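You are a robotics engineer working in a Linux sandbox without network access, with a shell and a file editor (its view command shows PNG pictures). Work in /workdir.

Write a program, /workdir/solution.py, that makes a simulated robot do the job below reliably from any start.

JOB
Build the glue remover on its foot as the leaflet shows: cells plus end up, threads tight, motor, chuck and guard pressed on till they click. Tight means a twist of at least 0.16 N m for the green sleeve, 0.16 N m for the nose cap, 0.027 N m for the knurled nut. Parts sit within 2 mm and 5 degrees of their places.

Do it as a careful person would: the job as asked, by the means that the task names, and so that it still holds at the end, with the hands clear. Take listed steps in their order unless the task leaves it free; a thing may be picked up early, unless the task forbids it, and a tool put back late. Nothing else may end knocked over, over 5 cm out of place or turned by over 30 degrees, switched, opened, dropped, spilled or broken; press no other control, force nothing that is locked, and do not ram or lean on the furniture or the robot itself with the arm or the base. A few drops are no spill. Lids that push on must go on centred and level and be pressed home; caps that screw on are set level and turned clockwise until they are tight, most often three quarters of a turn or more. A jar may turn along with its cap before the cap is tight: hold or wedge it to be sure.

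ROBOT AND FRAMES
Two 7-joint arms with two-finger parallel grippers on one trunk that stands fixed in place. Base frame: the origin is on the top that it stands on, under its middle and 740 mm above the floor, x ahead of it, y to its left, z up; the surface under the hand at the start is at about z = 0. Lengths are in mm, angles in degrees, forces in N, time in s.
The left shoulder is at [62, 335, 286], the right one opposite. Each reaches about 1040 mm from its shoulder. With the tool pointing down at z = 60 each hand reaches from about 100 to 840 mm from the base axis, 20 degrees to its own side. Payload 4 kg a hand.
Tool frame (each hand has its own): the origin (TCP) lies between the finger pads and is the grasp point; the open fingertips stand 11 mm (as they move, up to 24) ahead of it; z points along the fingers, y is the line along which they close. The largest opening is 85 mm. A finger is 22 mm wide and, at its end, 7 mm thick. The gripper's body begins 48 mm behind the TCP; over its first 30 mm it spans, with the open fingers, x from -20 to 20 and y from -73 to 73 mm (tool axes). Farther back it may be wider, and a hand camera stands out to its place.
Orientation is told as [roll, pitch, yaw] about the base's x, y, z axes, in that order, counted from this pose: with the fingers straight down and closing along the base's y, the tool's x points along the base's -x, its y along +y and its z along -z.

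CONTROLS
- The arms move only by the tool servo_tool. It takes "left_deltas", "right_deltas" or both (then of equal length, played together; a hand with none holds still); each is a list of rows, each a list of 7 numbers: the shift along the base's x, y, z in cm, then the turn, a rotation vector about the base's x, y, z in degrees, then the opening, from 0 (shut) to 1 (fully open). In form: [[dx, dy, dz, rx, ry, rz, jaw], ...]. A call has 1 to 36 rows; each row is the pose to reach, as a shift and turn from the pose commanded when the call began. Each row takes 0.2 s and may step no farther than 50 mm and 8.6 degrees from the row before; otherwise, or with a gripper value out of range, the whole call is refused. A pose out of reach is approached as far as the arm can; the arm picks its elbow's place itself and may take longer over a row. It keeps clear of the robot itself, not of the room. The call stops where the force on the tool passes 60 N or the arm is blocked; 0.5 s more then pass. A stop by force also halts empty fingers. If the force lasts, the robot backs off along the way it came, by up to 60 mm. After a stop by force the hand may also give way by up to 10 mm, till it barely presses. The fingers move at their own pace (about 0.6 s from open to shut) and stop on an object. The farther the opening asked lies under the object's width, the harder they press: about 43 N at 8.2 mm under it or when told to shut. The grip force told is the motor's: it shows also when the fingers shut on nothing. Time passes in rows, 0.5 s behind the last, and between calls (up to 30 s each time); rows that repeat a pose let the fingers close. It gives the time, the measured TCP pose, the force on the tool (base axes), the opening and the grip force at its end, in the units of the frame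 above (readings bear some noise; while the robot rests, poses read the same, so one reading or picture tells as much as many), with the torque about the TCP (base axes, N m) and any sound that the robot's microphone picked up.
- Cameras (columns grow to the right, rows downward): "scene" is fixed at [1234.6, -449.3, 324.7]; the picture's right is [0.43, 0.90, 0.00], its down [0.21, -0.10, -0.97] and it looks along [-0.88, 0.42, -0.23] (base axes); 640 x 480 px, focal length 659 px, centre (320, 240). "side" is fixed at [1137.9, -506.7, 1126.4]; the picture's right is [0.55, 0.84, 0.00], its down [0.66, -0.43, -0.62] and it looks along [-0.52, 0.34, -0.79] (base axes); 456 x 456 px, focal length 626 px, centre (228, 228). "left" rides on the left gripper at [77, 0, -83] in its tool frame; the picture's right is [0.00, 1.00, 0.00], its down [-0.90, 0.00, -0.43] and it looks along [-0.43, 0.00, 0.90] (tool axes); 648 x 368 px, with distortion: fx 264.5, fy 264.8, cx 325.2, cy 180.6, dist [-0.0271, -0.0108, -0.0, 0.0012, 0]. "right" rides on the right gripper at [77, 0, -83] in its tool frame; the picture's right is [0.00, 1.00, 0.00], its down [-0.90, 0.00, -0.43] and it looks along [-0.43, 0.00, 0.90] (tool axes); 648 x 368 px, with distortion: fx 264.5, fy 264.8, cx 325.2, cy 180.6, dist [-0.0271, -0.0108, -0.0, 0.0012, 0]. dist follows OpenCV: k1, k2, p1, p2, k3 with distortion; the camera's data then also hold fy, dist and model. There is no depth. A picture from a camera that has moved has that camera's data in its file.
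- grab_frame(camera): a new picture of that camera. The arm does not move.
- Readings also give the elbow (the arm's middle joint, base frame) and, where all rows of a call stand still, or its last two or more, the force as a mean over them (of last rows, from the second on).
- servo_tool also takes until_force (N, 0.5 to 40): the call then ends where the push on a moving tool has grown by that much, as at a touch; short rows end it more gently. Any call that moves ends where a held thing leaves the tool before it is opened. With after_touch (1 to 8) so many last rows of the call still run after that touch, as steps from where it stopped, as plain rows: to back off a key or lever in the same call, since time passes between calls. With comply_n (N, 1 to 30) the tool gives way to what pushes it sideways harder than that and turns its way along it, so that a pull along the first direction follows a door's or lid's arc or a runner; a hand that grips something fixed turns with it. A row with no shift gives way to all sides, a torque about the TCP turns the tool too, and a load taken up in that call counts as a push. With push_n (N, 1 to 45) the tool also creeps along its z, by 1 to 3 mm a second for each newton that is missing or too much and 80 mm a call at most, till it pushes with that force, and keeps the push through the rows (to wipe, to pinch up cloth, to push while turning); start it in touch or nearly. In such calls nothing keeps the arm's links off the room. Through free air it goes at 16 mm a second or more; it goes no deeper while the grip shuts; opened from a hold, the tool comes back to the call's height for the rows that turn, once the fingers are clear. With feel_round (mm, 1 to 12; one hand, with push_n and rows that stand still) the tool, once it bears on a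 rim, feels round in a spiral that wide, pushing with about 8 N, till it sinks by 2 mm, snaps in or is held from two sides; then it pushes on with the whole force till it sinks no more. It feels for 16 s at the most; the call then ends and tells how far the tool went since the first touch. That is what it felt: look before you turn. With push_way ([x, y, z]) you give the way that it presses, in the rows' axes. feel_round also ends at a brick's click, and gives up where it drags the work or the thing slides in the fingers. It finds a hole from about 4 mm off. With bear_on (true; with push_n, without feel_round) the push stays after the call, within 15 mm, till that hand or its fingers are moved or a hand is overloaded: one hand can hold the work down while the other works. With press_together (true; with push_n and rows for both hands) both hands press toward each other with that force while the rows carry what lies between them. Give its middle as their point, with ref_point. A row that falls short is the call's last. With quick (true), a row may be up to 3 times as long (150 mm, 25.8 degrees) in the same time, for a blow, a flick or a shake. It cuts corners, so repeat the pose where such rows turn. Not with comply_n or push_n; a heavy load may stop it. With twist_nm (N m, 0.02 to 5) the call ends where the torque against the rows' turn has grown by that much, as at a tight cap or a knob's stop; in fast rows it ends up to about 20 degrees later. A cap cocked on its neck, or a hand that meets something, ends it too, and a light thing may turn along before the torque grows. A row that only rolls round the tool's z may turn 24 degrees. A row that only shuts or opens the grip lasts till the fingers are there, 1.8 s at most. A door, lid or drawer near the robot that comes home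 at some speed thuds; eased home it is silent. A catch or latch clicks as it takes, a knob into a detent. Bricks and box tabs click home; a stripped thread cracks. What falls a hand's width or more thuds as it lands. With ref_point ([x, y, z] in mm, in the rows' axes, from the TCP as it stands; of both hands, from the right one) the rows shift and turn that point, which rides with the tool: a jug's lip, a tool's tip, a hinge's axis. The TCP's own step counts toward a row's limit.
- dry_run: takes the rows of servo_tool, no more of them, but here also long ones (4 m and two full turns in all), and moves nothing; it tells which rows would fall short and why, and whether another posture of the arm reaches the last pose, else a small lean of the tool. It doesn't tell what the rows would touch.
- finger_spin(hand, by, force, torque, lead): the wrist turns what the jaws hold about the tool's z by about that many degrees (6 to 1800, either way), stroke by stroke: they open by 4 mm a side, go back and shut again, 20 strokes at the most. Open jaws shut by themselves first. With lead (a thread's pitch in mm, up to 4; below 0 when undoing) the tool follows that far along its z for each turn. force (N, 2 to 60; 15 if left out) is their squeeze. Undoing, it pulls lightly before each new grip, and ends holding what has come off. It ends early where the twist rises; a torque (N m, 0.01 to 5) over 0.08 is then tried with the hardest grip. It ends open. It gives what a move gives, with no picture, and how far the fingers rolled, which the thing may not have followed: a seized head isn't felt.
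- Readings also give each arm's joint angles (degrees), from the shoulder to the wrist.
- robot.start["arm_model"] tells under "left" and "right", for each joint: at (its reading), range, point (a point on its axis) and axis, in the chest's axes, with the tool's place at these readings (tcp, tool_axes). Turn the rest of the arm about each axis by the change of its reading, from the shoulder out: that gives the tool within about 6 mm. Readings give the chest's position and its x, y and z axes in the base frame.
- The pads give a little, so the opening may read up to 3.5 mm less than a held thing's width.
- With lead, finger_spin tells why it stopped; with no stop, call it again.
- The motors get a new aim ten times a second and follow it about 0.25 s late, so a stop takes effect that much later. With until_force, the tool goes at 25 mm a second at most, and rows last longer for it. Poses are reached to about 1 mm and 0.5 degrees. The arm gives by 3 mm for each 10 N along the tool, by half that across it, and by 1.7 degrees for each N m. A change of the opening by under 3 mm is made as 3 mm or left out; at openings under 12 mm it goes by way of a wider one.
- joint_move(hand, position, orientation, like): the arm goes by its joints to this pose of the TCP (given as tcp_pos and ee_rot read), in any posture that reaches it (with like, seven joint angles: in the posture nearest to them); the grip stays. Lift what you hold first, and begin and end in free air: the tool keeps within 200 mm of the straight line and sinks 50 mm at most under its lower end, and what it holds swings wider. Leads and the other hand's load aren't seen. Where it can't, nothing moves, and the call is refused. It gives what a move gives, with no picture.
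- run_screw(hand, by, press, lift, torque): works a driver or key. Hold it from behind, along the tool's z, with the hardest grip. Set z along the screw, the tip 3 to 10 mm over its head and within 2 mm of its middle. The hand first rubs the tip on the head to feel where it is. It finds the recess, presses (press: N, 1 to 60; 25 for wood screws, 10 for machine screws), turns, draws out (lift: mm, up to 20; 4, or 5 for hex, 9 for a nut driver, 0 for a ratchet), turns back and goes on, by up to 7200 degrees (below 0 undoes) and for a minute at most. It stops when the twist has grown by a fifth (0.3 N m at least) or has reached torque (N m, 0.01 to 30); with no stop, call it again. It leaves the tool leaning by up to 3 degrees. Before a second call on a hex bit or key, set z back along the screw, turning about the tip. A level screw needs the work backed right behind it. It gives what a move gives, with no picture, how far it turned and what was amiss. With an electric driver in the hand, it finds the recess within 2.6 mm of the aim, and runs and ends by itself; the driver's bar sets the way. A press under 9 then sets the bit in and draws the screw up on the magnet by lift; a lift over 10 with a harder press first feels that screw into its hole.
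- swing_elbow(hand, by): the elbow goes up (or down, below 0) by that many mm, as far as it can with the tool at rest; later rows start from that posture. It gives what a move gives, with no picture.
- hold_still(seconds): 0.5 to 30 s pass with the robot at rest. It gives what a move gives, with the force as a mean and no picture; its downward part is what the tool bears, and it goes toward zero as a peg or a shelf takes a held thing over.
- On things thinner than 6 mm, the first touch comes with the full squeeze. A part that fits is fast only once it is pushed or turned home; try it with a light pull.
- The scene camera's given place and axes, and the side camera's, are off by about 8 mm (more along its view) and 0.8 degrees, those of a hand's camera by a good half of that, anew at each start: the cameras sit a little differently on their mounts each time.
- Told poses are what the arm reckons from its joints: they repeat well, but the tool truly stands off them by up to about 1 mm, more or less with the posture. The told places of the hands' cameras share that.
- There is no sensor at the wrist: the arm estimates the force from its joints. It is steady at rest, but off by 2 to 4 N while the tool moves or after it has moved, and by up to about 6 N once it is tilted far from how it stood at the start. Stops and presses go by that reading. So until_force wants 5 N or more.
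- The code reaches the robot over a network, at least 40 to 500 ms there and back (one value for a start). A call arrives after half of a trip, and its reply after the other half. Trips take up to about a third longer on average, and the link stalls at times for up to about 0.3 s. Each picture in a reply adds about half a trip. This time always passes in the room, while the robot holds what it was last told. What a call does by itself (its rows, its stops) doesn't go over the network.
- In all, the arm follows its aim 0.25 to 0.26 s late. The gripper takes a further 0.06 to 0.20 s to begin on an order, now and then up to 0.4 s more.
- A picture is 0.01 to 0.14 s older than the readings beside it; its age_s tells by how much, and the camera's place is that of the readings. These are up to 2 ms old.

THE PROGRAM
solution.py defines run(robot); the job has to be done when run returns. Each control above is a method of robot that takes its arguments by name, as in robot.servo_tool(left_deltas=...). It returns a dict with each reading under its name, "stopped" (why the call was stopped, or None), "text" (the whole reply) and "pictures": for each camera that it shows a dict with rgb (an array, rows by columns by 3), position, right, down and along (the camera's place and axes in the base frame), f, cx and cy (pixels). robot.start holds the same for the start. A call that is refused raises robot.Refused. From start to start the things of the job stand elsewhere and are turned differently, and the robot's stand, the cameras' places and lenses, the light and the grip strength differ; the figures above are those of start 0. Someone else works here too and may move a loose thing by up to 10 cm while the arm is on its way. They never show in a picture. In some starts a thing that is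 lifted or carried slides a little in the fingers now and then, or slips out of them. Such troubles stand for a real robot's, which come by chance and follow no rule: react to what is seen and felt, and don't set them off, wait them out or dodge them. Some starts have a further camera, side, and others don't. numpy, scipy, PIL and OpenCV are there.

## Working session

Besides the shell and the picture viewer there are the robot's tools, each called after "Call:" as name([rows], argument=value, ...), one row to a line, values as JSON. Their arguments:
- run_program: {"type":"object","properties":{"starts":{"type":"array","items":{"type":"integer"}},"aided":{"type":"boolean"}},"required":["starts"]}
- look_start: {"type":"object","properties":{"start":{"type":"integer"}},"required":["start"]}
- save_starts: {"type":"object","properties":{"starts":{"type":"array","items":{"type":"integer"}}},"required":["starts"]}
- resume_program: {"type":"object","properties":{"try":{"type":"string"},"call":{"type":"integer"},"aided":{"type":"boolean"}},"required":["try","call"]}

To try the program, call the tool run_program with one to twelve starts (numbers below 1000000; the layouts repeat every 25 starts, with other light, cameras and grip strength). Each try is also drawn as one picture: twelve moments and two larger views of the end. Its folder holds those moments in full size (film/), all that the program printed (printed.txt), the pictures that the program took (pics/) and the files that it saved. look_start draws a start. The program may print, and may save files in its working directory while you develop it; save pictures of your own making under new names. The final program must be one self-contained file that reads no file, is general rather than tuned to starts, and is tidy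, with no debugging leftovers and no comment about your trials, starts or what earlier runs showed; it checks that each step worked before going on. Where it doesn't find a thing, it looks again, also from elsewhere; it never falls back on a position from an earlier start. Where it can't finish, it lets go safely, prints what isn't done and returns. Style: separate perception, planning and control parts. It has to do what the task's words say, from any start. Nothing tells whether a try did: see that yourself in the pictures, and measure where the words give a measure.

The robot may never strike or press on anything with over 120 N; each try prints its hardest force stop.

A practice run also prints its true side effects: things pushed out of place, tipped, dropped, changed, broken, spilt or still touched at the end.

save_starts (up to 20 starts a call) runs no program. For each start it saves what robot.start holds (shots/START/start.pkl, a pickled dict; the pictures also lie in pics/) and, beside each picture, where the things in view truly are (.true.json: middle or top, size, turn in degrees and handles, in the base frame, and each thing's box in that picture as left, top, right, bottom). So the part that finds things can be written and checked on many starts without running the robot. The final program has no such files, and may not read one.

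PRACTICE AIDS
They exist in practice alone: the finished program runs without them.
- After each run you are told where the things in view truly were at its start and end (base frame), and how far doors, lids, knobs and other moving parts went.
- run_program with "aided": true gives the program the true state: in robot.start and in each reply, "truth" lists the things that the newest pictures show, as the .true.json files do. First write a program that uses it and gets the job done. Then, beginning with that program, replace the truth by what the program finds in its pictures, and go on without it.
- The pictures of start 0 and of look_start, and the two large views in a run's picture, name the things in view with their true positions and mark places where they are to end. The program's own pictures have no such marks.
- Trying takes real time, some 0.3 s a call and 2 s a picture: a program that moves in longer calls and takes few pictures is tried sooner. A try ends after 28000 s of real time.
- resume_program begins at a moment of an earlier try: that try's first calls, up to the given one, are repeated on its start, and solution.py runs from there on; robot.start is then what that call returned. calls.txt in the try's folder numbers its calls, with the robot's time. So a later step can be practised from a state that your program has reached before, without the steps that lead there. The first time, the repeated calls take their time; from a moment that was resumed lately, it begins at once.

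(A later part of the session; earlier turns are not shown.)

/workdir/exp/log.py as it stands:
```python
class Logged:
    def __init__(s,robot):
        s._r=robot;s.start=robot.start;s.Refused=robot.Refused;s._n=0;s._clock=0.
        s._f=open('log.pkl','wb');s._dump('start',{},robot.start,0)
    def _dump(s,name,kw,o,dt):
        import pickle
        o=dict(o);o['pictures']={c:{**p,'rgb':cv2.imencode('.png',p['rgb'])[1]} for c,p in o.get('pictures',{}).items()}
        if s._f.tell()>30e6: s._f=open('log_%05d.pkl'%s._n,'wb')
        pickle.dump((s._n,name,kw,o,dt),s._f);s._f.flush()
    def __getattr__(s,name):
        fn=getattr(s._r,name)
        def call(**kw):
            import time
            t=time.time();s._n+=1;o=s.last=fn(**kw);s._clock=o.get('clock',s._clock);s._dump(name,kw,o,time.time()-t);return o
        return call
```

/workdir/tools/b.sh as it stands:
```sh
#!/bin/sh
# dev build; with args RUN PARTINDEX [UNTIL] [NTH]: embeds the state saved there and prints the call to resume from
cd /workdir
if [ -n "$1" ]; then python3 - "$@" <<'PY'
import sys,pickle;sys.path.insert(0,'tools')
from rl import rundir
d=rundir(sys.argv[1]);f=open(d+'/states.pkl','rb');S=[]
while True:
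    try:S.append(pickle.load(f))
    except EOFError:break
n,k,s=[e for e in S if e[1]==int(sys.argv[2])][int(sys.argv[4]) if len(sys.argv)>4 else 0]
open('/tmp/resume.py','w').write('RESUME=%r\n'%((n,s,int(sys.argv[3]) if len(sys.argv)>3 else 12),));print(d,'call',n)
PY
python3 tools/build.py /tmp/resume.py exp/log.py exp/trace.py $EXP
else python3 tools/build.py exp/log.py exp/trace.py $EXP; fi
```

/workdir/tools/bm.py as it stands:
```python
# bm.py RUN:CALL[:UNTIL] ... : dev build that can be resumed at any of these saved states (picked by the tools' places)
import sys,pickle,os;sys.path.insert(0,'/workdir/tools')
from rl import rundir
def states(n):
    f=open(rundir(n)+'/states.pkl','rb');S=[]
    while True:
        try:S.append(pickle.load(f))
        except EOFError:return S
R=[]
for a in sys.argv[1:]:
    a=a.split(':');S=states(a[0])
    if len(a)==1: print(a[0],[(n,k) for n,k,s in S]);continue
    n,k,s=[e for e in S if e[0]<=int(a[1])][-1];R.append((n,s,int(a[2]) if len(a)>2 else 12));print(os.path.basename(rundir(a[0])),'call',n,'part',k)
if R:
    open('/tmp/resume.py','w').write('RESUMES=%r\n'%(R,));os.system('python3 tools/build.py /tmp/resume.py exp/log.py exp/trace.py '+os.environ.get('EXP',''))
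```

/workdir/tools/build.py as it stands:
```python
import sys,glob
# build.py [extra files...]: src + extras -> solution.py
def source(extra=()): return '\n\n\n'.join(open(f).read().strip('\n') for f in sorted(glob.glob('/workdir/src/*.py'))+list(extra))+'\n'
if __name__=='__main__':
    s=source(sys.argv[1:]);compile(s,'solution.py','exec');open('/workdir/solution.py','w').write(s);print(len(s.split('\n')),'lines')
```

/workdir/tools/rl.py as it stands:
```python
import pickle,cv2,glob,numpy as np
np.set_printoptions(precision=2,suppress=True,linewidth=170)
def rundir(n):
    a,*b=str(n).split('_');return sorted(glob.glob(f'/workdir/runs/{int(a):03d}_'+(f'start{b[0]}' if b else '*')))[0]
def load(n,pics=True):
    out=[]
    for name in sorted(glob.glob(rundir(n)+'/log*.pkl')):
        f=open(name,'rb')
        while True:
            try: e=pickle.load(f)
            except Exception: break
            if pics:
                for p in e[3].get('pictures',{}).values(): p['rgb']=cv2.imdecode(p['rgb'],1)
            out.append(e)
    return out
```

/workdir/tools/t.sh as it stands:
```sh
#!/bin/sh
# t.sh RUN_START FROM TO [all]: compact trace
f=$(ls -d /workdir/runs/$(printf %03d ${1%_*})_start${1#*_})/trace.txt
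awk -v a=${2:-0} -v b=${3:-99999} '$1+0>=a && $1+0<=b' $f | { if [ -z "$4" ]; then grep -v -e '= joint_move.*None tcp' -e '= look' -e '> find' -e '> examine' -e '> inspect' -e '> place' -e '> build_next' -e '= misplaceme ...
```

```bash
cd /workdir && python3 tools/bm.py 062_43 | tail -12; python3 tools/bm.py 062_43:201:5; cat exp/trace.py | tail -50
```

```text
062_43 [(25, 0), (43, 0), (110, 1), (145, 2), (179, 3), (201, 3), (206, 4), (255, 5), (313, 6), (330, 6), (400, 7), (449, 8), (472, 8), (561, 9), (597, 10), (664, 11)]
3015 lines
062_start43 call 201 part 3
    if isinstance(x, dict): return ('#dict', [(_pack(k), _pack(v)) for k, v in x.items()])
    if isinstance(x, (list, tuple, set)): return ('#' + type(x).__name__, [_pack(v) for v in x])
    return x.item() if isinstance(x, np.generic) else x
def _unpack(x):
    if not isinstance(x, tuple): return x
    k = x[0]
    if k == '#pose': return Pose(x[1], x[2])
    if k == '#part': return NAMED[x[1]]
    if k == '#shape': return globals()[x[1]]
    if k == '#arr': return np.array(x[1], x[2])
    if k == '#dict': return {_unpack(a): _unpack(b) for a, b in x[1]}
    return {'#list': list, '#tuple': tuple, '#set': set}[k](_unpack(v) for v in x[1])
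def _state(job):
    c = job.crew
    return _pack({'scene': vars(job.scene), 'done': job.done, 'more': (job.in_doubt, job.fitter.clicked, job.fitter.turned), 'main': c.main.side, 'arm': c.arm.side,
                  'arms': {s: {k: v for k, v in vars(a).items() if k not in ('robot', 'chain', 'reply')} for s, a in c.arms.items()},
                  'parking': {a.side: q for a, q in c.parking.items()},
                  'start': {k: _T['robot'].start[k] for k in ('arm_model', 'chest position', 'chest axes')}})
def _restore(robot, state):
    s = _unpack(state); job = Job.__new__(Job); c = Crew.__new__(Crew); c.scene = Scene.__new__(Scene); vars(c.scene).update(s['scene'])
    if robot is not None and hasattr(robot, '_r'): robot.start = {**robot.start, **s['start']}
    c.arms = {}
    for side, v in s['arms'].items():
        a = c.arms[side] = Arm.__new__(Arm); vars(a).update({'failed_checks': 0, 'pairs': [], 'drift': np.zeros(3), **v}); a.robot = robot; a.chain = Chain(s['start'], side)
    c.parking = {c.arms[k]: q for k, q in s['parking'].items()}; c.main, c.arm = c.arms[s['main']], c.arms[s['arm']]
    job.robot, job.done, job.crew, job.scene, job.fitter = robot, s['done'], c, c.scene, Fitter(c)
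    job.setbacks = job.dead_ends = 0; job.in_doubt, job.fitter.clicked, job.fitter.turned = s.get('more', (False, set(), job.fitter.turned))
    return job
_build_next = Job.build_next
def _saving(job):
    with open('states.pkl', 'ab') as f: _pickle.dump((_T['robot']._n, len(job.done), _state(job)), f)
    _note('=====', PARTS[len(job.done)].name)
    return _build_next(job)
Job.build_next = _saving
_run = run
def run(robot):
    global Job, RESUME
    if 'RESUMES' in globals():
        RESUME = min(RESUMES, key=lambda r: sum(norm(a['pose'].p - robot.start[h + '_tcp_pos']) for h, a in _unpack(r[1])['arms'].items()))
    robot = _T['robot'] = Logged(robot); _T['f'] = open('trace.txt', 'w')
    if RESUME:
        robot._n = RESUME[0]; job = _restore(robot, RESUME[1]); cls = Job
        with open('states.pkl', 'ab') as f: _pickle.dump((robot._n, len(job.done), RESUME[1]), f)
        def work():
            while len(job.done) < RESUME[2]: job.attempt(job.build_next)
        job.work = (lambda: experiment(job)) if 'experiment' in globals() else work; Job = lambda robot: job
    try: _run(robot)
    except Exception:
        _note(_tb.format_exc()); _b.print(_tb.format_exc()[-900:])
    _b.print('clock %.0f calls %d cpu %.0f' % (robot._clock, robot._n, _time.process_time()))
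```

```bash
cd /workdir && cat src/62_grasps.py src/60_planning.py
```

```text
# ======================================================================================
# Planning: how to hold a part and where to take it
# ======================================================================================

# The tool's pose in the part's frame, the part's width between the pads, and a cost. by_touch tells
# that the fingertips have to rest on something before they shut, and rolls, if given, the only turns
# about the part's axis at which the hold works. A skewed hold needs the fingers farther open by slack.
Hold = namedtuple("Hold", "pose width cost by_touch rolls slack", defaults=(False, None, 0.0))
# One carry. above and over are the postures from which the hand goes straight down, at either end,
# and opening gives the fingers' opening at either end.
Carry = namedtuple("Carry", "cost side grasp width by_touch opening above goal over")
# An arm that could do a move: what it has to avoid, its present posture and what choosing it costs.
Worker = namedtuple("Worker", "side obstacles posture extra")

TILTS = (0, 18, 35, 45, 56, 66, 78, 90, 105, 114, 124, 135, 145, 162, 180)
STEEPEST_LEAN = 56
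SEAT = None
PAD_BOXES, FINGER_BOXES = [0, 4], [0, 1, 4, 5]


def holds_at(part, tilt, flip, slopes, underfoot, by_neck=False):
    """The best holds from the part's +x side, at one tilt to its axis, that keep the hand off the top
    that it rests on at these slopes. underfoot is the free height under the part at either end."""
    low, high, radius = part.neck if by_neck else (max(part.band[0], 0) if SEAT in slopes else 0.5, part.band[1], part.radius)
    R, width, spared = turn(Y * tilt) @ TOOL_DOWN @ turn(Z * flip), 2 * radius, (0, low) if by_neck else part.spared
    boxes, tip = hand_boxes(width, width + 12), fingertip(width)
    by_touch = underfoot[0] + part.lift(slopes[0]) + part.lift(180 - slopes[0]) < 5
    ends = np.outer([min(low, part.band[0]), high], R[2])
    across, along = (a.ravel() for a in np.meshgrid(np.arange(round(ends[:, 0].min()) - 11, ends[:, 0].max() + 11),
                                                    np.arange(ends[:, 2].min(), ends[:, 2].max() + 20, 0.4) - tip))
    places = across[:, None] * R[:, 0] + along[:, None] * R[:, 2]
    room = np.full(len(places), 6.0)
    for slope, free in zip(slopes, (underfoot[0] + by_touch, underfoot[1])):
        normal, level, used = (Z, part.band[0], boxes[PAD_BOXES]) if slope is SEAT \
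            else (turn(Y * slope)[:, 2], 1.0 - part.lift(slope) - free, boxes)
        room = np.minimum(room, places @ normal + (box_corners(used) @ R.T @ normal).min() - level)
    across, along, places, room = (a[room >= 0] for a in (across, along, places, room))

    def inside_pad(start, end, length):
        z = np.arange(start + 0.25, end, 0.5)
        sideways, depth = z * R[2, 0] - across[:, None], tip - (z * R[2, 2] - along[:, None])
        return np.minimum(11 - np.abs(sideways), np.minimum(depth, length - depth)), sideways, depth

    margin, sideways, depth = inside_pad(low, high, 26)
    firm = (margin / min(2.5, 0.7 * part.radius)).clip(0, 1)
    length = firm.sum(1) * 0.5
    share = firm / (2 * length[:, None] + 1e-6)
    costs = 2.5 * (1 - np.minimum(length / min(high - low, 14), 1)) + 0.03 * np.abs((share * sideways).sum(1)) \
        + 0.02 * np.abs((share * depth).sum(1) - 8) + 0.03 * (6 - room)
    usable = length > (0.6 if by_touch else 0.33) * min(high - low, 12)
    if spared:
        usable &= inside_pad(*spared, 90)[0].max(1) < -0.5
    if not usable.any():
        return []
    first, last = across[usable].min(), across[usable].max()
    holds, bins = [], np.digitize(across, np.linspace(first + 0.5, last - 0.5, 6) if last > first + 1 else [last])
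    for k in set(bins[usable]):
        best = np.argmin(costs + 100 * ~(usable & (bins == k)))
        pose = Pose(places[best], R)
        if box_gap(np.delete(boxes, FINGER_BOXES, 0), pose.local(part.shape.points)) > 0:
            holds.append(Hold(pose, width, costs[best] + 0.8 * by_neck, by_touch))
    return holds


def end_holds(part):
    """Holds by both ends, for a lying part that has no room beside it or lies crosswise far away."""
    length, holds = part.shape.high[2], []
    for lean, flip, offset in itertools.product((0, -20, 20, -40, 40), (0, 180), (0, -4, 4, -7, 7)):
        R = turn(Z * lean) @ np.array([-Y, Z, -X]).T @ turn(Z * flip)
        lowest = (offset * R[0, 0] - 11 * abs(R[0, 0]) + part.radius - 1.0) / -R[0, 2]
        if lowest > 2.5 and length < 72:
            pose = Pose(Z * length / 2 + R @ [offset, 0, min(lowest, 9.0) - fingertip(length)], R)
            holds.append(Hold(pose, length, 2.0 + abs(offset) / 8 + abs(lean) / 45 + max(0, 5 - lowest) / 3))
    return holds


def corner_holds(part):
    """Holds for a slender part that lies on a top. The fingertips would ride over it, but the pads'
    corners reach lower when the hand leans along it."""
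    holds, width = [], 2 * part.radius
    for (lean, cost), way, flip in itertools.product(((28, 1.0), (40, 1.3), (52, 1.8), (17, 2.4)), (-1, 1), (0, 180)):
        R = turn(Y * (SIDE + way * lean)) @ TOOL_DOWN @ turn(Z * flip)
        corner = R @ [-11 * np.sign(R[0, 0]), 0, fingertip(width)]
        holds.append(Hold(Pose([-part.radius, 0, part.centre] - corner, R), width, cost, True))
    return holds


def skewed(part, hold, angle):
    """A hold of a lying part, turned about the vertical. The fingers turn the part into line as they shut."""
    return hold._replace(pose=hold.pose.turned(turn(X * angle), Z * part.centre), cost=hold.cost + 2.0,
                         slack=part.height * abs(np.sin(np.radians(angle))))


def holds_for(part, slopes, underfoot):
    """Holds that take a part from resting at one slope to resting at another, or to its seat; best first."""
    start, goal = slopes
    if part.knobs and start < 40 and underfoot[0] < 3:
        pose = Pose(Z * (part.height + fingertip(part.knobs)), TOOL_DOWN)
        return [Hold(pose, part.knobs, 1.0, True, (90, 270))] * (not goal)
    if part.slender and start == SIDE and underfoot[0] < 3:
        return corner_holds(part) * (goal == SIDE)
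    lying = abs(start - SIDE) < 10 and goal == SIDE
    holds = end_holds(part) if lying and not part.flat else []
    for tilt, flip in itertools.product(TILTS, (0, 180)):
        leans = [abs(tilt - start), tilt / 2 if goal is SEAT else abs(tilt - goal)]
        if max(leans) <= STEEPEST_LEAN and not (flip and tilt % 180 == 0):
            extra = tilt / 70 + 1.2 * (flip > 0) if goal is SEAT else sum(leans) / 90
            for by_neck in (False, True)[:1 + (part.neck is not None and lying)]:
                holds += [hold._replace(cost=hold.cost + extra)
                          for hold in holds_at(part, tilt, flip, slopes, underfoot, by_neck)]
    if lying and not part.flat and part.height < 25:
        holds += [skewed(part, hold, angle) for hold in holds if hold.pose.axis[0] < -0.999 for angle in (-15, 15)]
    return sorted(holds, key=lambda hold: hold.cost)


def approaches(obstacles, poses, least_lift, load=None, elbow_room=40.0):
    """Ways to come straight down to these tool poses, as (index of the pose, raised posture, cost)."""
    chain, (p, R) = obstacles.chain, stacked(poses)
    index, q = chain.postures(poses)
    found = [(index[:0], q[:0], np.zeros(0))]
    costs = chain.awkwardness(q) if len(q) else None
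    for lift in (0, least_lift / 2, least_lift, least_lift + 50, least_lift + 110):
        if not len(q):
            break
        q, reached = chain.solve(p[index] + Z * lift, R[index], q, 4)
        gap = obstacles.arm_gap(q, with_hand=False)
        costs = costs + np.maximum(0, elbow_room - gap) / 70
        alive = reached & (chain.slack(q) > 3) & (gap > 8)
        clear = alive & (obstacles.arm_gap(q, load=load) > 12) if lift >= least_lift else alive & False
        found.append((index[clear], q[clear], costs[clear]))
        index, q, costs = (a[alive & ~clear] for a in (index, q, costs))
    return [np.concatenate([f[k] for f in found]) for k in range(3)]


def room_to_open(obstacles, tool, hold, leeway=0.6):
    """A cost for how tight a hold is at this tool pose, and the opening at which the hand fits; None if it doesn't."""
    options, width, lifts = [], hold.width, (2.5 * hold.by_touch, 8, 20, 45)
    for side_gap, cost in ((7.0, 0.0), (4.0, 0.3), (2.0, 1.0)):
        opening = min(width + hold.slack + 2 * side_gap, 85.0)
        gap = obstacles.hand_gap([tool.shifted(Z * lift) for lift in lifts], hand_boxes(width, opening))
        if gap > leeway:
            options.append((cost + max(0, 4 - gap) / 2.5, opening))
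        if gap > 4:
            break
    return min(options, default=None)


def upper_side(pose):
    """The turn about a part's axis that brings its x to its upper side."""
    return heading(pose.R[2]) if abs(pose.axis[2]) < 0.99 else 0.0


def plan_carry(scene, part, start, goal, slope, workers, leeway):
    """The best carry of a part to a goal pose at this slope, or to its SEAT, where it may be turned
    about the vertical. The hand takes it with some leeway to other things. None if there is no carry."""
    things, best = workers[0].obstacles, None
    slopes = (slope_of(start) if part.leans(start) else part.rest_of(start), slope)
    underfoot = [scene.underfoot(part, pose) for pose in (start, goal)]
    yaws = np.arange(0, 360, 15 if part.keyed else 180 if part.slender and slope == SIDE else 30)
    drop = scene.tower_top(part) + 25 - part.heights.lodged if slope is SEAT else 60
    for hold in holds_for(part, slopes, underfoot):
        if best is not None and best.cost < hold.cost + 1.6:
            break
        rolls = np.array(hold.rolls or upper_side(start) + (yaws if abs(start.axis[2]) > 0.85 else yaws[:1]))
        grasps = [upright((0, 0, 0), roll) @ hold.pose for roll in rolls]
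        picks = [(k, room) for k, grasp in enumerate(grasps) if (room := room_to_open(things, start @ grasp, hold, leeway))]
        if not picks:
            continue
        rest = goal @ upright((0, 0, 0), upper_side(goal))
        goals = [rest.turned(turn(Z * yaw), rest(Z * part.height / 2)) for yaw in yaws]
        places = [(k, room) for k, pose in enumerate(goals) if (room := room_to_open(things, pose @ hold.pose, hold))]
        load = np.r_[hold.pose.local(part.shape.middle), part.shape.reach]
        for side, obstacles, q_now, extra in workers if places else ():
            if best is not None and best.cost < hold.cost + extra + 1.0:
                continue
            i, above, pick_costs = approaches(obstacles, [start @ grasps[k] for k, _ in picks], 60, load)
            if not len(i):
                continue
            j, over, place_costs = approaches(obstacles, [goals[k] @ hold.pose for k, _ in places], drop, load)
            if not len(j):
                continue
            (pick, pick_room), (place, place_room) = (map(np.array, zip(*found)) for found in (picks, places))
            costs = (pick_costs + pick_room[i, 0] + travel(above, q_now) / 2)[:, None] + place_costs \
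                + place_room[j, 0] + travel(above[:, None], over) + hold.cost + extra
            if part.keyed and slope is SEAT:
                costs[(rolls[pick[i], None] - yaws[place[j]]) % 180 != 0] = np.inf
            a, b = np.unravel_index(costs.argmin(), costs.shape)
            if costs[a, b] < (best.cost if best else 50):
                roll = upright((0, 0, 0), -rolls[pick[i[a]]])
                best = Carry(costs[a, b], side, grasps[pick[i[a]]], hold.width, hold.by_touch,
                             (pick_room[i[a], 1], place_room[j[b], 1]), above[a], goals[place[j[b]]] @ roll, over[b])
    return best


def plan_stand(poses, lift, workers, elbow_room):
    """The best way down to one of these tool poses, as (side, index of the pose, raised posture), or None."""
    options = []
    for side, obstacles, q_now, extra in workers:
        index, raised, costs = approaches(obstacles, poses, lift, elbow_room=elbow_room)
        costs = costs + travel(raised, q_now) / 2 + np.abs(raised[:, 6]) / 250 + extra
        options += [(costs[k], side, index[k], raised[k]) for k in np.argsort(costs)[:1]]
    return min(options, key=lambda option: option[0])[1:] if options else None


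def free_spots(scene, obstacles, count=2):
    """Roomy places on the table that an arm reaches easily, best first."""
    spots = plan_grid(scene.foot, (-450, -250), (450, 170))[::10, ::10].reshape(-1, 3) * [1, 1, 0] + Z * MAT_TOP
    fixed = np.vstack([obstacles.points, Obstacles.MAST[:2, :3], [pose.p for _, pose in scene.posts]])
    room = cKDTree(fixed[:, :2]).query(spots[:, :2])[0]
    costs = np.maximum(0, 130 - room) / 40 + np.abs(norm((spots - obstacles.chain.shoulder)[:, :2]) - 470) / 150 \
        + norm(spots - scene.foot.p) / 500 + np.maximum(0, -100 - scene.foot.local(spots)[:, 1]) / 200 \
        + 100 * (room < 60) + 100 * (spots[:, 0] < 180)
    chosen = []
    for _ in range(count):
        if costs.min() < 50:
            chosen.append(spots[costs.argmin()])
            costs += 100 * (norm(spots - chosen[-1]) < 130)
    return chosen


def plan_to_seat(scene, part, start, workers, leeway):
    return plan_carry(scene, part, start, scene.seat(part, part.heights.lodged), SEAT, workers, leeway)


def plan_to_ledge(scene, part, workers, leeway):
    """The best carry that lays a slender part on the parts block, with one end sticking out where the
    fingers can get round it; or None."""
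    options = []
    for x, side in itertools.product((-45, 10, 60), (-1, 1)):
        ledge = scene.block @ part.resting(SIDE, (x, side * (BLOCK.high[1] - 6.5), BLOCK_TOP), side * 90)
        if workers[0].obstacles.tree.query(ledge(Z * (part.height - 4)))[0] > 13 \
                and (onward := plan_to_seat(scene, part, ledge, workers, 3.0)) \
                and (carry := plan_carry(scene, part, scene.loose[part], ledge, SIDE, workers, leeway)):
            options.append((carry.cost + onward.cost, carry))
    return min(options, key=lambda option: option[0])[1] if options else None


def set_downs(scene, part, workers, leeway, on_end=False):
    """The carries of a part to a free spot, if asked on either end; best first. A flat part is turned
    as far upright as one carry can, and then stays on its rim or tips over the right way."""
    start = scene.loose[part]
    if part.slender and scene.block is not None and (carry := plan_to_ledge(scene, part, workers, leeway)):
        yield carry
    if on_end:
        slopes = [UP, DOWN, SIDE]
    elif part.flat:
        slopes = [UP, 68, 80] + [SIDE] * (SIDE in part.rests) + [part.rest_of(start)]
    else:
        slopes = [SIDE] if part.slender else [UP, SIDE] if slope_of(start) < 45 else [SIDE, UP]
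    for slope in slopes:
        spots = [(spot, worker) for worker in workers for spot in free_spots(scene, worker.obstacles)
                 if norm(spot - start(part.shape.middle)) > 50 or abs(slope - slope_of(start)) > 4]
        for fall in (0, 4):
            carries = [plan_carry(scene, part, start, part.resting(slope, spot + Z * fall), slope, [worker], leeway)
                       for spot, worker in spots]
            if any(carries):
                yield from sorted(filter(None, carries), key=lambda carry: carry.cost)
                break


def plan_toward_seat(scene, part, workers, leeway, patient):
    """The next carry of a part: to its seat, or first to a spot from which it can go there, if that is
    needed or, when patient, clearly easier. Gives the carry and whether it ends at the seat."""
    start, direct = scene.loose[part], None
    if (part.slender or not part.leans(start)) and not scene.on_tower(part, start) and (slope_of(start) < 45 or not part.flat):
        direct = plan_to_seat(scene, part, start, workers, leeway)
    if direct and (direct.cost < 5.5 or not patient):
        return direct, True
    first = None
    for detour in set_downs(scene, part, workers, leeway):
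        if direct and direct.cost < detour.cost + 1.5:
            break
        if part.flat or part.slender or plan_to_seat(scene, part, detour.goal, workers, leeway):
            return detour, False
        first = first or detour
    return (direct, True) if direct else (first, False)


def plan_block_slide(scene, part, workers, slid):
    """A short slide of the parts block, away from a part at its side, which together with earlier slides
    leaves it near its place. Gives the slide, and the ways to grip it with their openings; or None."""
    block, things = scene.block, workers[0].obstacles

    def gaps(points, slide):
        return norm(np.maximum(np.abs(block.shifted(slide).local(points)[:, :2]) - BLOCK.high[:2], 0))

    own, others = scene.loose[part](part.shape.points), things.points[things.points[:, 2] < BLOCK_TOP]
    own, others = own[own[:, 2] < own[:, 2].min() + 8], others[gaps(others, 0 * Z) > 0.5]
    slides = [slide for slide in 20 * turns_about(Z, np.arange(0, 360, 15))[:, :, 0] if norm(slid + slide) < 41]
    slide = max(slides, key=lambda slide: gaps(own, slide).min() + 4 * min(gaps(others, slide).min(), 4))
    if gaps(own, 0 * Z).min() > 18 or gaps(own, slide).min() < gaps(own, 0 * Z).min() + 6 or own[:, 2].min() > 8:
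        return None
    hold = Hold(Pose(Z * (5 + fingertip(2 * BLOCK.high[1])), TOOL_DOWN), 2 * BLOCK.high[1] + 6, 0.0)
    tools = [block @ upright(X * x, yaw) @ hold.pose for x in range(-96, 97, 24) for yaw in (0, 180)]
    grips = [(tool, room[1]) for tool in tools if (room := room_to_open(things, tool, hold))
             and cKDTree(own).query(tool(Z * 20))[0] > 45]
    return (slide, grips) if grips else None
# ======================================================================================
# Planning: where to look from
# ======================================================================================

def viewpoints(camera, target, distance):
    """Tool poses that point the camera at the target, and the camera's direction at each."""
    poses, directions = [], []
    for slant, azimuth in itertools.product((0, 25.5, 42, 58), range(0, 360, 30)):
        R = turn(Z * azimuth) @ turn(-Y * slant) @ np.array([Y, X, -Z]).T
        poses.append(Pose(target - R[:, 2] * distance, R) @ camera.inv())
        directions.append(R[:, 2])
    return poses, np.array(directions)


def travel(q, other):
    """A cost for the way between postures."""
    change = np.abs(q - other)
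    return change.max(-1) / 400 + change.sum(-1) / 1000


def rated_postures(obstacles, q_now, poses, costs):
    """Free postures for the poses, as (cost, posture)."""
    index, q = obstacles.chain.postures(poses)
    if not len(index):
        return []
    gap = obstacles.arm_gap(q)
    cost = costs[index] + obstacles.chain.awkwardness(q) + travel(q, q_now) + np.maximum(0, 25 - gap) / 30
    return list(zip(cost[gap > 6], q[gap > 6]))


def parking_posture(chain, walls):
    """A posture high above the arm's own base."""
    options = np.array([[swivel, -12, 0, 66, 0, 108, 90] for swivel in (0, -10, 10, -20, 20)], float)
    gaps = Obstacles(chain, walls, np.zeros((0, 4)), []).arm_gap(options)
    return options[np.minimum(gaps, 45).argmax()]


def balls_of(chain, q):
    return np.vstack([np.c_[chain.balls(q)[0], chain.radii], chain.base])
```

Call:
resume_program(try="062_start43", call=201)

```text
start 43: the program ran to its end; ended at 776 s after 107 calls; force stops 0; side effects: none; picture: runs/063_start43/film.png
truly, at the start (base frame, mm): purple cell middle [404.0, 207.0, 18.0], turned 30.0 degrees; purple cell middle [191.0, 342.0, 18.0], turned -94.0 degrees; contact bridge middle [457.0, 340.0, 8.0], turned -178.0 degrees; round board middle [262.0, 38.0, 27.0], turned -92.0 degrees; motor cup middle [284.0, 530.0, 8.0], turned -43.0 degrees; steel rod middle [259.0, -122.0, 28.0], turned -92.0 degrees; silver motor middle [427.0, -27.0, 14.0], turned 85.0 degrees; green sleeve middle [438.0, 103.0, 23.0], turned -114.0 degrees; nose cap middle [183.0, 168.0, 10.0], turned 142.0 degrees; brass chuck middle [215.0, -184.0, 6.0], turned -70.0 degrees; knurled nut middle [201.0, 50.0, 6.0], turned 140.0 degrees; rod guard middle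 [434.0, -110.0, 10.0], turned 142.0 degrees; leaflet middle [619.0, 252.0, 133.0], turned -92.0 degrees; parts block middle [260.0, -37.0, 13.0], turned -92.0 degrees
truly, at the end (base frame, mm): purple cell middle [315.0, 141.0, 36.0], turned 39.0 degrees; purple cell middle [315.0, 160.0, 36.0], turned -4.0 degrees; contact bridge middle [315.0, 150.0, 57.0], turned -90.0 degrees; round board middle [315.0, 150.0, 59.0], turned 90.0 degrees; motor cup middle [315.0, 150.0, 66.0], turned -90.0 degrees; steel rod middle [258.0, -122.0, 28.0], turned -92.0 degrees; silver motor middle [427.0, -27.0, 14.0], turned 85.0 degrees; green sleeve middle [438.0, 103.0, 23.0], turned -114.0 degrees; nose cap middle [183.0, 168.0, 10.0], turned 142.0 degrees; brass chuck middle [215.0, -184.0, 6.0], turned -70.0 degrees; knurled nut middle [201.0, 50.0, 6.0], turned 140.0 degrees; rod guard middle [434.0, -110.0, 10.0], turned 142.0 degrees
[308] Not built: motor, green sleeve, nose cap, brass chuck, steel rod, knurled nut, rod guard
clock 775 calls 308 cpu 44
```

```bash
cd /workdir && W=170 tools/t.sh 63_43 201 310 | head -70; cat runs/063_start43/printed.txt | head
```

```text
 201 0 ===== round board
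 201 0 > review()
 201 0 > verify(round board)
 201 0 > sits(round board,57,1.60)
 202 536 = play([3],85.00) tcp(312.7,152.3,135.2) F[0.7,-0.3,-1.0] w84.7 
 206 545 = measure(round board,[2],[57.0,59.5,62.0]) -> (0.29,(314.7,150.3,56.5)/ax[-0.017,-0.008,1.0]/y-88.8) 
 208 550 = measure(round board,[3],[57.0,59.5,62.0,64.5,67.0]) -> (0.28,(314.7,150.2,56.6)/ax[-0.004,-0.012,1.0]/y-88.6) 
 210 556 = measure(round board,[4],[57.0,59.5,62.0,64.5,67.0]) -> (0.28,(314.7,150.3,56.6)/ax[0.002,-0.006,1.0]/y-89.0) 
 210 556 < inspect -> False [4.3s]
 210 556 < sits -> False [4.3s]
 210 556 > take_off(round board)
 210 556 < examine -> False None 
 212 561 = search(round board,[1]) -> 0.67 (328.1,68.0,0.3)/up/y-127.4 
 218 572 = search(round board,[2],(328.1,68.0,0.3)/up/y-127.4,0.33) -> 0.72 (329.0,67.5,0.3)/up/y-128.3 
 218 572 = identify(round board,[2],(329.0,67.5,0.3)/up/y-128.3) -> (0.72,(329.0,67.5,0.3)/up/y-128.3,0.22) [2.1s]
 218 572 < examine -> True (329.0,67.5,0.3)/up/y-128.3 [4.4s]
 218 572 < verify -> False [10.5s]
 218 572 > verify(contact bridge)
 218 572 > sits(contact bridge,49,1.60)
 223 586 = measure(contact bridge,[2],[49.0,51.5]) -> (0.67,(314.5,150.2,49.5)/ax[0.002,-0.001,1.0]/y-89.8) 
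 223 586 < inspect -> True (-0.1,0.1,49.1)/ax[0.001,0.002,1.0]/y0.4 
 223 586 < sits -> True 
 223 586 < verify -> True 
 229 599 = search(round board,[2],(329.0,67.5,0.3)/up/y-128.3,0.33) -> 0.72 (329.0,67.7,0.3)/up/y-128.3 
 229 599 = identify(round board,[2],(329.0,67.7,0.3)/up/y-128.3) -> (0.72,(329.0,67.7,0.3)/up/y-128.3,0.20) [2.2s]
 229 599 < examine -> True (329.0,67.7,0.3)/up/y-128.3 [6.4s]
 229 599 = plan_toward_seat(round board,[2],0.60,False) True 
 229 599 > take(round board,Carry(3.74 right w24.0 open[28.0,38.0] grasp(0.0,0.0,25.5)/ax[0.0,0.0,-1.0]/y-90.0 goal(314.5,150.2,60.8)/up/y-89.8 above[56,38,0,97,0,45,86] 
 232 611 = play([3],28.00) tcp(328.0,68.2,86.2) F[-0.5,-0.2,-0.9] w28.5 
 233 613 = play([8],uf=9) tcp(329.1,67.6,47.6) F[0.4,0.0,-0.4] w28.5 
 235 615 = play([1]) tcp(328.1,67.2,43.9) F[-0.2,-1.0,-0.4] w28.5 
 236 616 = play([2]) tcp(329.0,66.7,43.7) F[-0.6,-0.3,-0.8] w28.5 
 237 617 = play([2]) tcp(328.9,66.8,43.8) F[-0.7,-0.4,-0.8] w28.5 
 238 619 = play([5],uf=7) tcp(328.4,67.6,29.8) F[0.7,0.6,-2.0] w28.5 
 239 622 = play([17],uf=5) -> TOUCH10 tcp(328.5,67.7,25.1) F[0.0,0.1,0.0] w28.5 
 240 623 = play([3],0) tcp(328.7,67.5,25.9) F[0.1,0.1,0.7] w23.9 
 241 623 = fit_gripped(round board,(328.8,67.2,-0.1)/ax[-0.004,-0.005,1.0]/y-128.3,[5]) -> (-0.6,-0.1,25.7)/ax[0.005,0.0,-1.0]/y-90.0 
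 242 625 = play([4]) tcp(328.2,67.9,33.3) F[0.0,-0.7,-1.6] w23.9 
 243 627 = play([5]) tcp(328.8,66.9,85.7) F[0.5,-0.5,-2.0] w23.9 
 243 627 < take held (-0.6,-0.1,25.7)/ax[0.005,0.0,-1.0]/y-90.0 planned (0.0,0.0,25.5)/ax[0.0,0.0,-1.0]/y-90.0 
 243 627 > insert()
 246 633 = play([8]) tcp(313.1,150.0,113.0) F[-0.3,-0.6,-0.3] w23.9 
 247 633 = fit_held(round board,(-0.6,-0.1,25.7)/ax[0.005,0.0,-1.0]/y-90.0) -> (-0.6,-0.1,25.7)/ax[0.005,0.0,-1.0]/y-90.0 
 248 636 = play([4],uf=9) tcp(313.5,150.9,94.7) F[0.3,-0.5,-0.2] w23.9 
 248 636 > _feel_in((314.1,150.5,60.4)/up/y-89.8)
 249 638 = play([2]) tcp(313.5,150.9,94.6) F[0.3,-0.5,-0.2] w23.9 
 250 639 = play([2]) tcp(313.5,150.9,94.6) F[0.4,-0.6,-0.2] w23.9 
 251 640 = play([2]) tcp(313.2,149.7,94.7) F[-0.4,-1.6,-1.7] w23.9 
 252 644 = play([16],uf=6) -> TOUCH16 tcp(313.6,150.0,82.8) F[-0.3,0.1,-1.0] w23.9 
 253 646 = play([6],push_n=6.30) tcp(314.1,150.9,83.1) F[-0.9,-1.5,5.1] w23.9 
 253 646 < _feel_in -> True 
 254 648 = play([3],38.00) tcp(313.9,150.8,83.0) F[0.2,-0.8,-1.3] w38.4 
 255 650 = play([5]) tcp(313.5,150.0,108.7) F[0.0,-1.2,-1.8] w38.4 
 255 650 > sits(round board,57,1.60)
 256 653 = play([3],85.00) tcp(313.4,150.0,108.4) F[0.0,-1.1,-1.9] w84.7 
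 260 660 = measure(round board,[2],[57.0,59.5,62.0]) -> (0.65,(314.1,150.2,58.0)/ax[-0.004,0.002,1.0]/y-90.0) 
 260 660 < inspect -> True (-0.1,-0.3,57.6)/ax[-0.002,-0.004,1.0]/y0.2 [1.6s]
 260 660 < sits -> True [1.6s]
 260 660 ===== motor cup
 264 674 > calibrate(left)
 266 679 = fit_foot_freely((314.4,150.1,0.3)/up/y-90.2,[4]) -> (0.63,(314.1,149.3,-1.1)/ax[0.007,0.005,1.0]/y-90.2) 
 268 686 = fit_foot_freely((314.4,150.1,0.3)/up/y-90.2,[4]) -> (0.55,(316.5,148.7,0.3)/ax[-0.005,0.007,1.0]/y-90.0) 
 271 692 = fit_foot_freely((314.4,150.1,0.3)/up/y-90.2,[4]) -> (0.62,(313.8,149.2,-1.4)/ax[-0.003,-0.002,1.0]/y-90.4) 
 275 701 = fit_foot_freely((314.4,150.1,0.3)/up/y-90.2,[4]) -> (0.57,(315.3,150.0,0.4)/ax[0.006,0.005,1.0]/y-90.1) 
 278 709 = fit_foot_freely((314.4,150.1,0.3)/up/y-90.2,[4]) -> (0.60,(314.1,150.6,-1.0)/ax[-0.003,0.007,1.0]/y-89.4) 
 281 715 = fit_foot_freely((314.4,150.1,0.3)/up/y-90.2,[4]) -> (0.60,(312.9,148.6,-1.8)/ax[-0.001,-0.001,1.0]/y-90.2) 
 281 715 < calibrate -> True mount (-0.7,0.1,1.7) [-0.24,0.12,-0.12] foot (315.1,150.0,0.3)/up/y-90.0 [11.1s]
 283 720 = search(motor cup,[2],(284.3,530.0,0.3)/up/y-44.5,0.33) -> 0.69 (283.4,530.1,0.3)/up/y-42.9 
 283 720 = identify(motor cup,[2],(283.4,530.1,0.3)/up/y-42.9) -> (0.69,(283.4,530.1,0.3)/up/y-43.1,0.13) 
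 283 720 < examine -> True (283.4,530.1,0.3)/up/y-43.1 [13.7s]
[308] Not built: motor, green sleeve, nose cap, brass chuck, steel rod, knurled nut, rod guard
clock 775 calls 308 cpu 44
```

```bash
cd /workdir && cp -r src keep/src_run63 && W=200 tools/t.sh 62_44 236 275 | head -70
```

```text
 239 600 = search(second cell,[2],(281.8,-20.2,9.2)/ax[0.5,0.866,0.0]/y-30.0,0.33) -> 0.61 (281.1,-19.0,9.1)/ax[0.501,0.865,0.0]/y59.9 
 239 600 = identify(second cell,[2],(281.1,-19.0,9.1)/ax[0.501,0.865,0.0]/y59.9) -> (0.61,(281.1,-19.0,9.1)/ax[0.501,0.865,0.0]/y59.9,0.11) 
 239 600 < examine -> True (281.1,-19.0,9.1)/ax[0.501,0.865,0.0]/y59.9 [2.6s]
 239 600 = plan_toward_seat(second cell,[2],0.60,False) True [2.6s]
 239 600 > take(second cell,Carry(5.00 right w17.7 open[31.7,31.7] grasp(-19.7,-0.0,39.5)/ax[0.707,0.0,-0.707]/y0.0 goal(510.1,-34.3,18.3)/up/y150.2 above[57,63,0,60,2,102,3] over[15,67,0,44,-30,102,1
 242 611 = play([3],31.70) tcp(301.6,15.3,88.4) F[1.6,0.9,-0.1] w31.9 
 243 613 = play([8],uf=9) tcp(301.3,15.1,50.7) F[1.6,0.3,1.6] w31.9 
 245 616 = play([8],uf=7) tcp(300.7,15.6,28.4) F[1.0,-0.5,0.6] w31.9 
 246 617 = play([3],0) tcp(300.8,15.7,28.7) F[0.8,-0.6,1.1] w18.0 
 247 617 = fit_gripped(second cell,(281.5,-18.8,9.2)/ax[0.497,0.868,0.0]/y60.1,[0]) -> (-14.0,0.0,41.2)/ax[0.708,-0.001,-0.707]/y-0.3 
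 248 619 = play([4]) tcp(301.3,15.4,37.2) F[1.2,-0.8,-0.9] w18.0 
 249 620 = play([5]) tcp(301.0,15.8,89.1) F[1.5,0.0,-1.9] w18.0 
 249 620 < take held (-14.0,0.0,41.2)/ax[0.708,-0.001,-0.707]/y-0.3 planned (-14.0,0.0,41.9)/ax[0.707,0.0,-0.707]/y0.0 
 249 620 > insert()
 252 630 = play([2]) tcp(526.9,-44.0,114.6) F[0.6,-1.7,0.5] w18.0 
 253 630 = fit_held(second cell,(-14.0,0.0,41.2)/ax[0.708,-0.001,-0.707]/y-0.3) -> (-14.0,0.0,41.2)/ax[0.708,-0.001,-0.707]/y-0.3 
 254 632 = play([4],uf=9) tcp(527.2,-44.8,95.5) F[0.9,-1.9,1.1] w18.0 
 254 632 > _feel_in((510.6,-34.9,17.9)/up/y150.2)
 255 633 = play([2]) tcp(527.3,-44.8,96.0) F[0.9,-2.0,1.1] w18.0 
 256 634 = play([2]) tcp(527.5,-43.9,95.8) F[0.7,-1.0,0.3] w18.0 
 257 635 = play([2]) tcp(527.6,-43.9,95.9) F[0.7,-1.1,0.2] w18.0 
 258 636 = play([4],uf=6) -> TOUCH4 tcp(527.7,-44.3,90.7) F[1.0,-1.5,2.0] w18.0 
 259 637 = play([2]) tcp(526.7,-44.5,91.0) F[1.4,-1.6,2.1] w18.0 
 260 638 = play([2]) tcp(527.3,-44.4,90.8) F[1.3,-1.9,1.3] w18.0 
 261 640 = play([19],uf=6) -> TOUCH4 tcp(527.6,-44.1,90.7) F[0.7,-2.0,1.0] w18.0 
 262 642 = play([6],push_n=9.30) tcp(528.3,-44.3,90.6) F[1.5,-2.9,8.3] w18.0 
 263 647 = play([6],push_n=10.30,feel_round=2.50) -> stopped in row 6 (right hand): it sank and bears again,or is held from two sides; the commanded pose is now the measured one tcp(529.8,-45.4,70.1) 
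 264 649 = play([16],uf=6) -> TOUCH5 tcp(530.0,-45.3,70.1) F[-0.6,-1.9,0.7] w18.0 
 265 651 = play([6],push_n=9.30) tcp(530.2,-45.2,70.1) F[-1.5,-3.7,9.2] w18.0 
 266 667 = play([6],push_n=10.30,feel_round=2.50) tcp(531.8,-49.5,65.9) F[-3.0,0.5,7.7] w18.0 
 266 667 > _draw_out(34.34)
 267 669 = play([5]) tcp(531.6,-50.0,68.9) F[0.8,0.9,-0.9] w18.0 
 268 670 = play([2]) tcp(531.6,-50.0,68.9) F[0.6,0.9,-0.9] w18.0 
 269 671 = play([2]) tcp(531.3,-50.0,69.1) F[1.1,0.0,0.2] w18.0 
 270 672 = play([2]) tcp(531.3,-50.0,69.2) F[1.4,-0.1,0.2] w18.0 
 271 674 = play([10]) tcp(530.3,-50.4,96.7) F[0.4,-1.0,-0.7] w18.0 
 271 674 < _feel_in -> False 
 272 676 = play([3]) tcp(528.1,-46.8,110.5) F[-0.2,-1.1,-0.8] w18.0 
 273 676 = fit_held(second cell,(-14.0,0.0,41.2)/ax[0.708,-0.001,-0.707]/y-0.3) -> (-14.0,0.0,41.2)/ax[0.708,-0.001,-0.707]/y-0.3 
 274 678 = play([4],uf=9) tcp(528.4,-46.7,91.8) F[0.4,-1.5,1.6] w18.0 
 274 678 > _feel_in((510.8,-35.0,17.9)/up/y150.2)
 275 679 = play([2]) tcp(527.4,-45.6,92.1) F[0.0,-0.7,1.1] w18.0 
```

View /workdir/v/a.png

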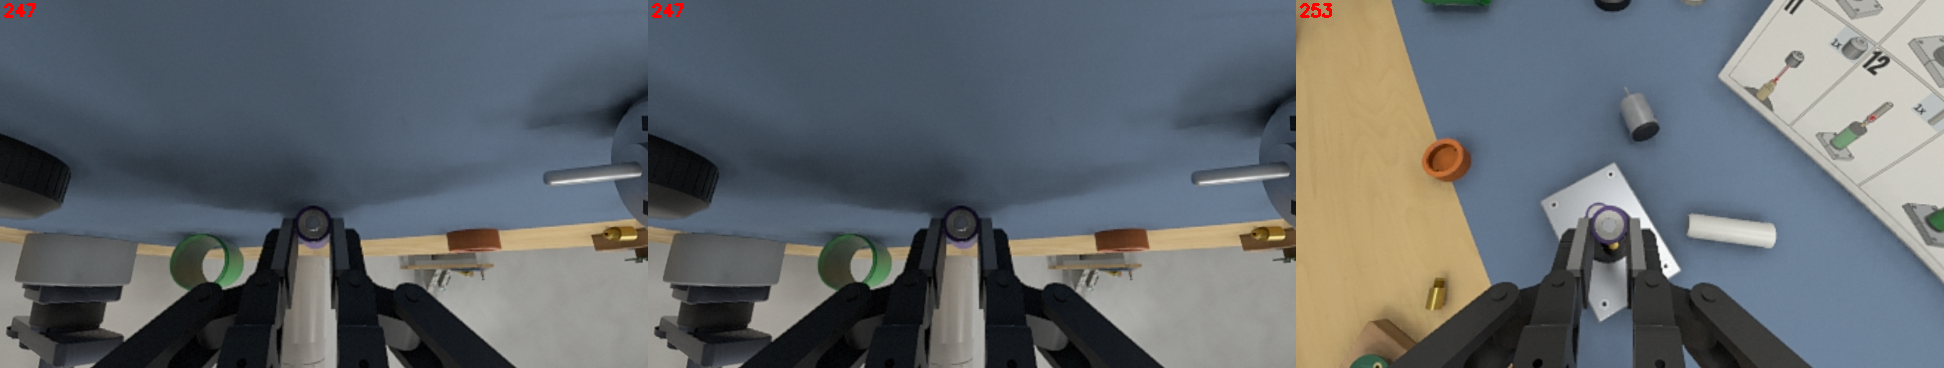

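```bash
cd /workdir && tools/b.sh && df -h . | tail -1 && du -sh runs
```

```text
3012 lines
/dev/vda        252G   13G   70G  15% /
11G	runs
```

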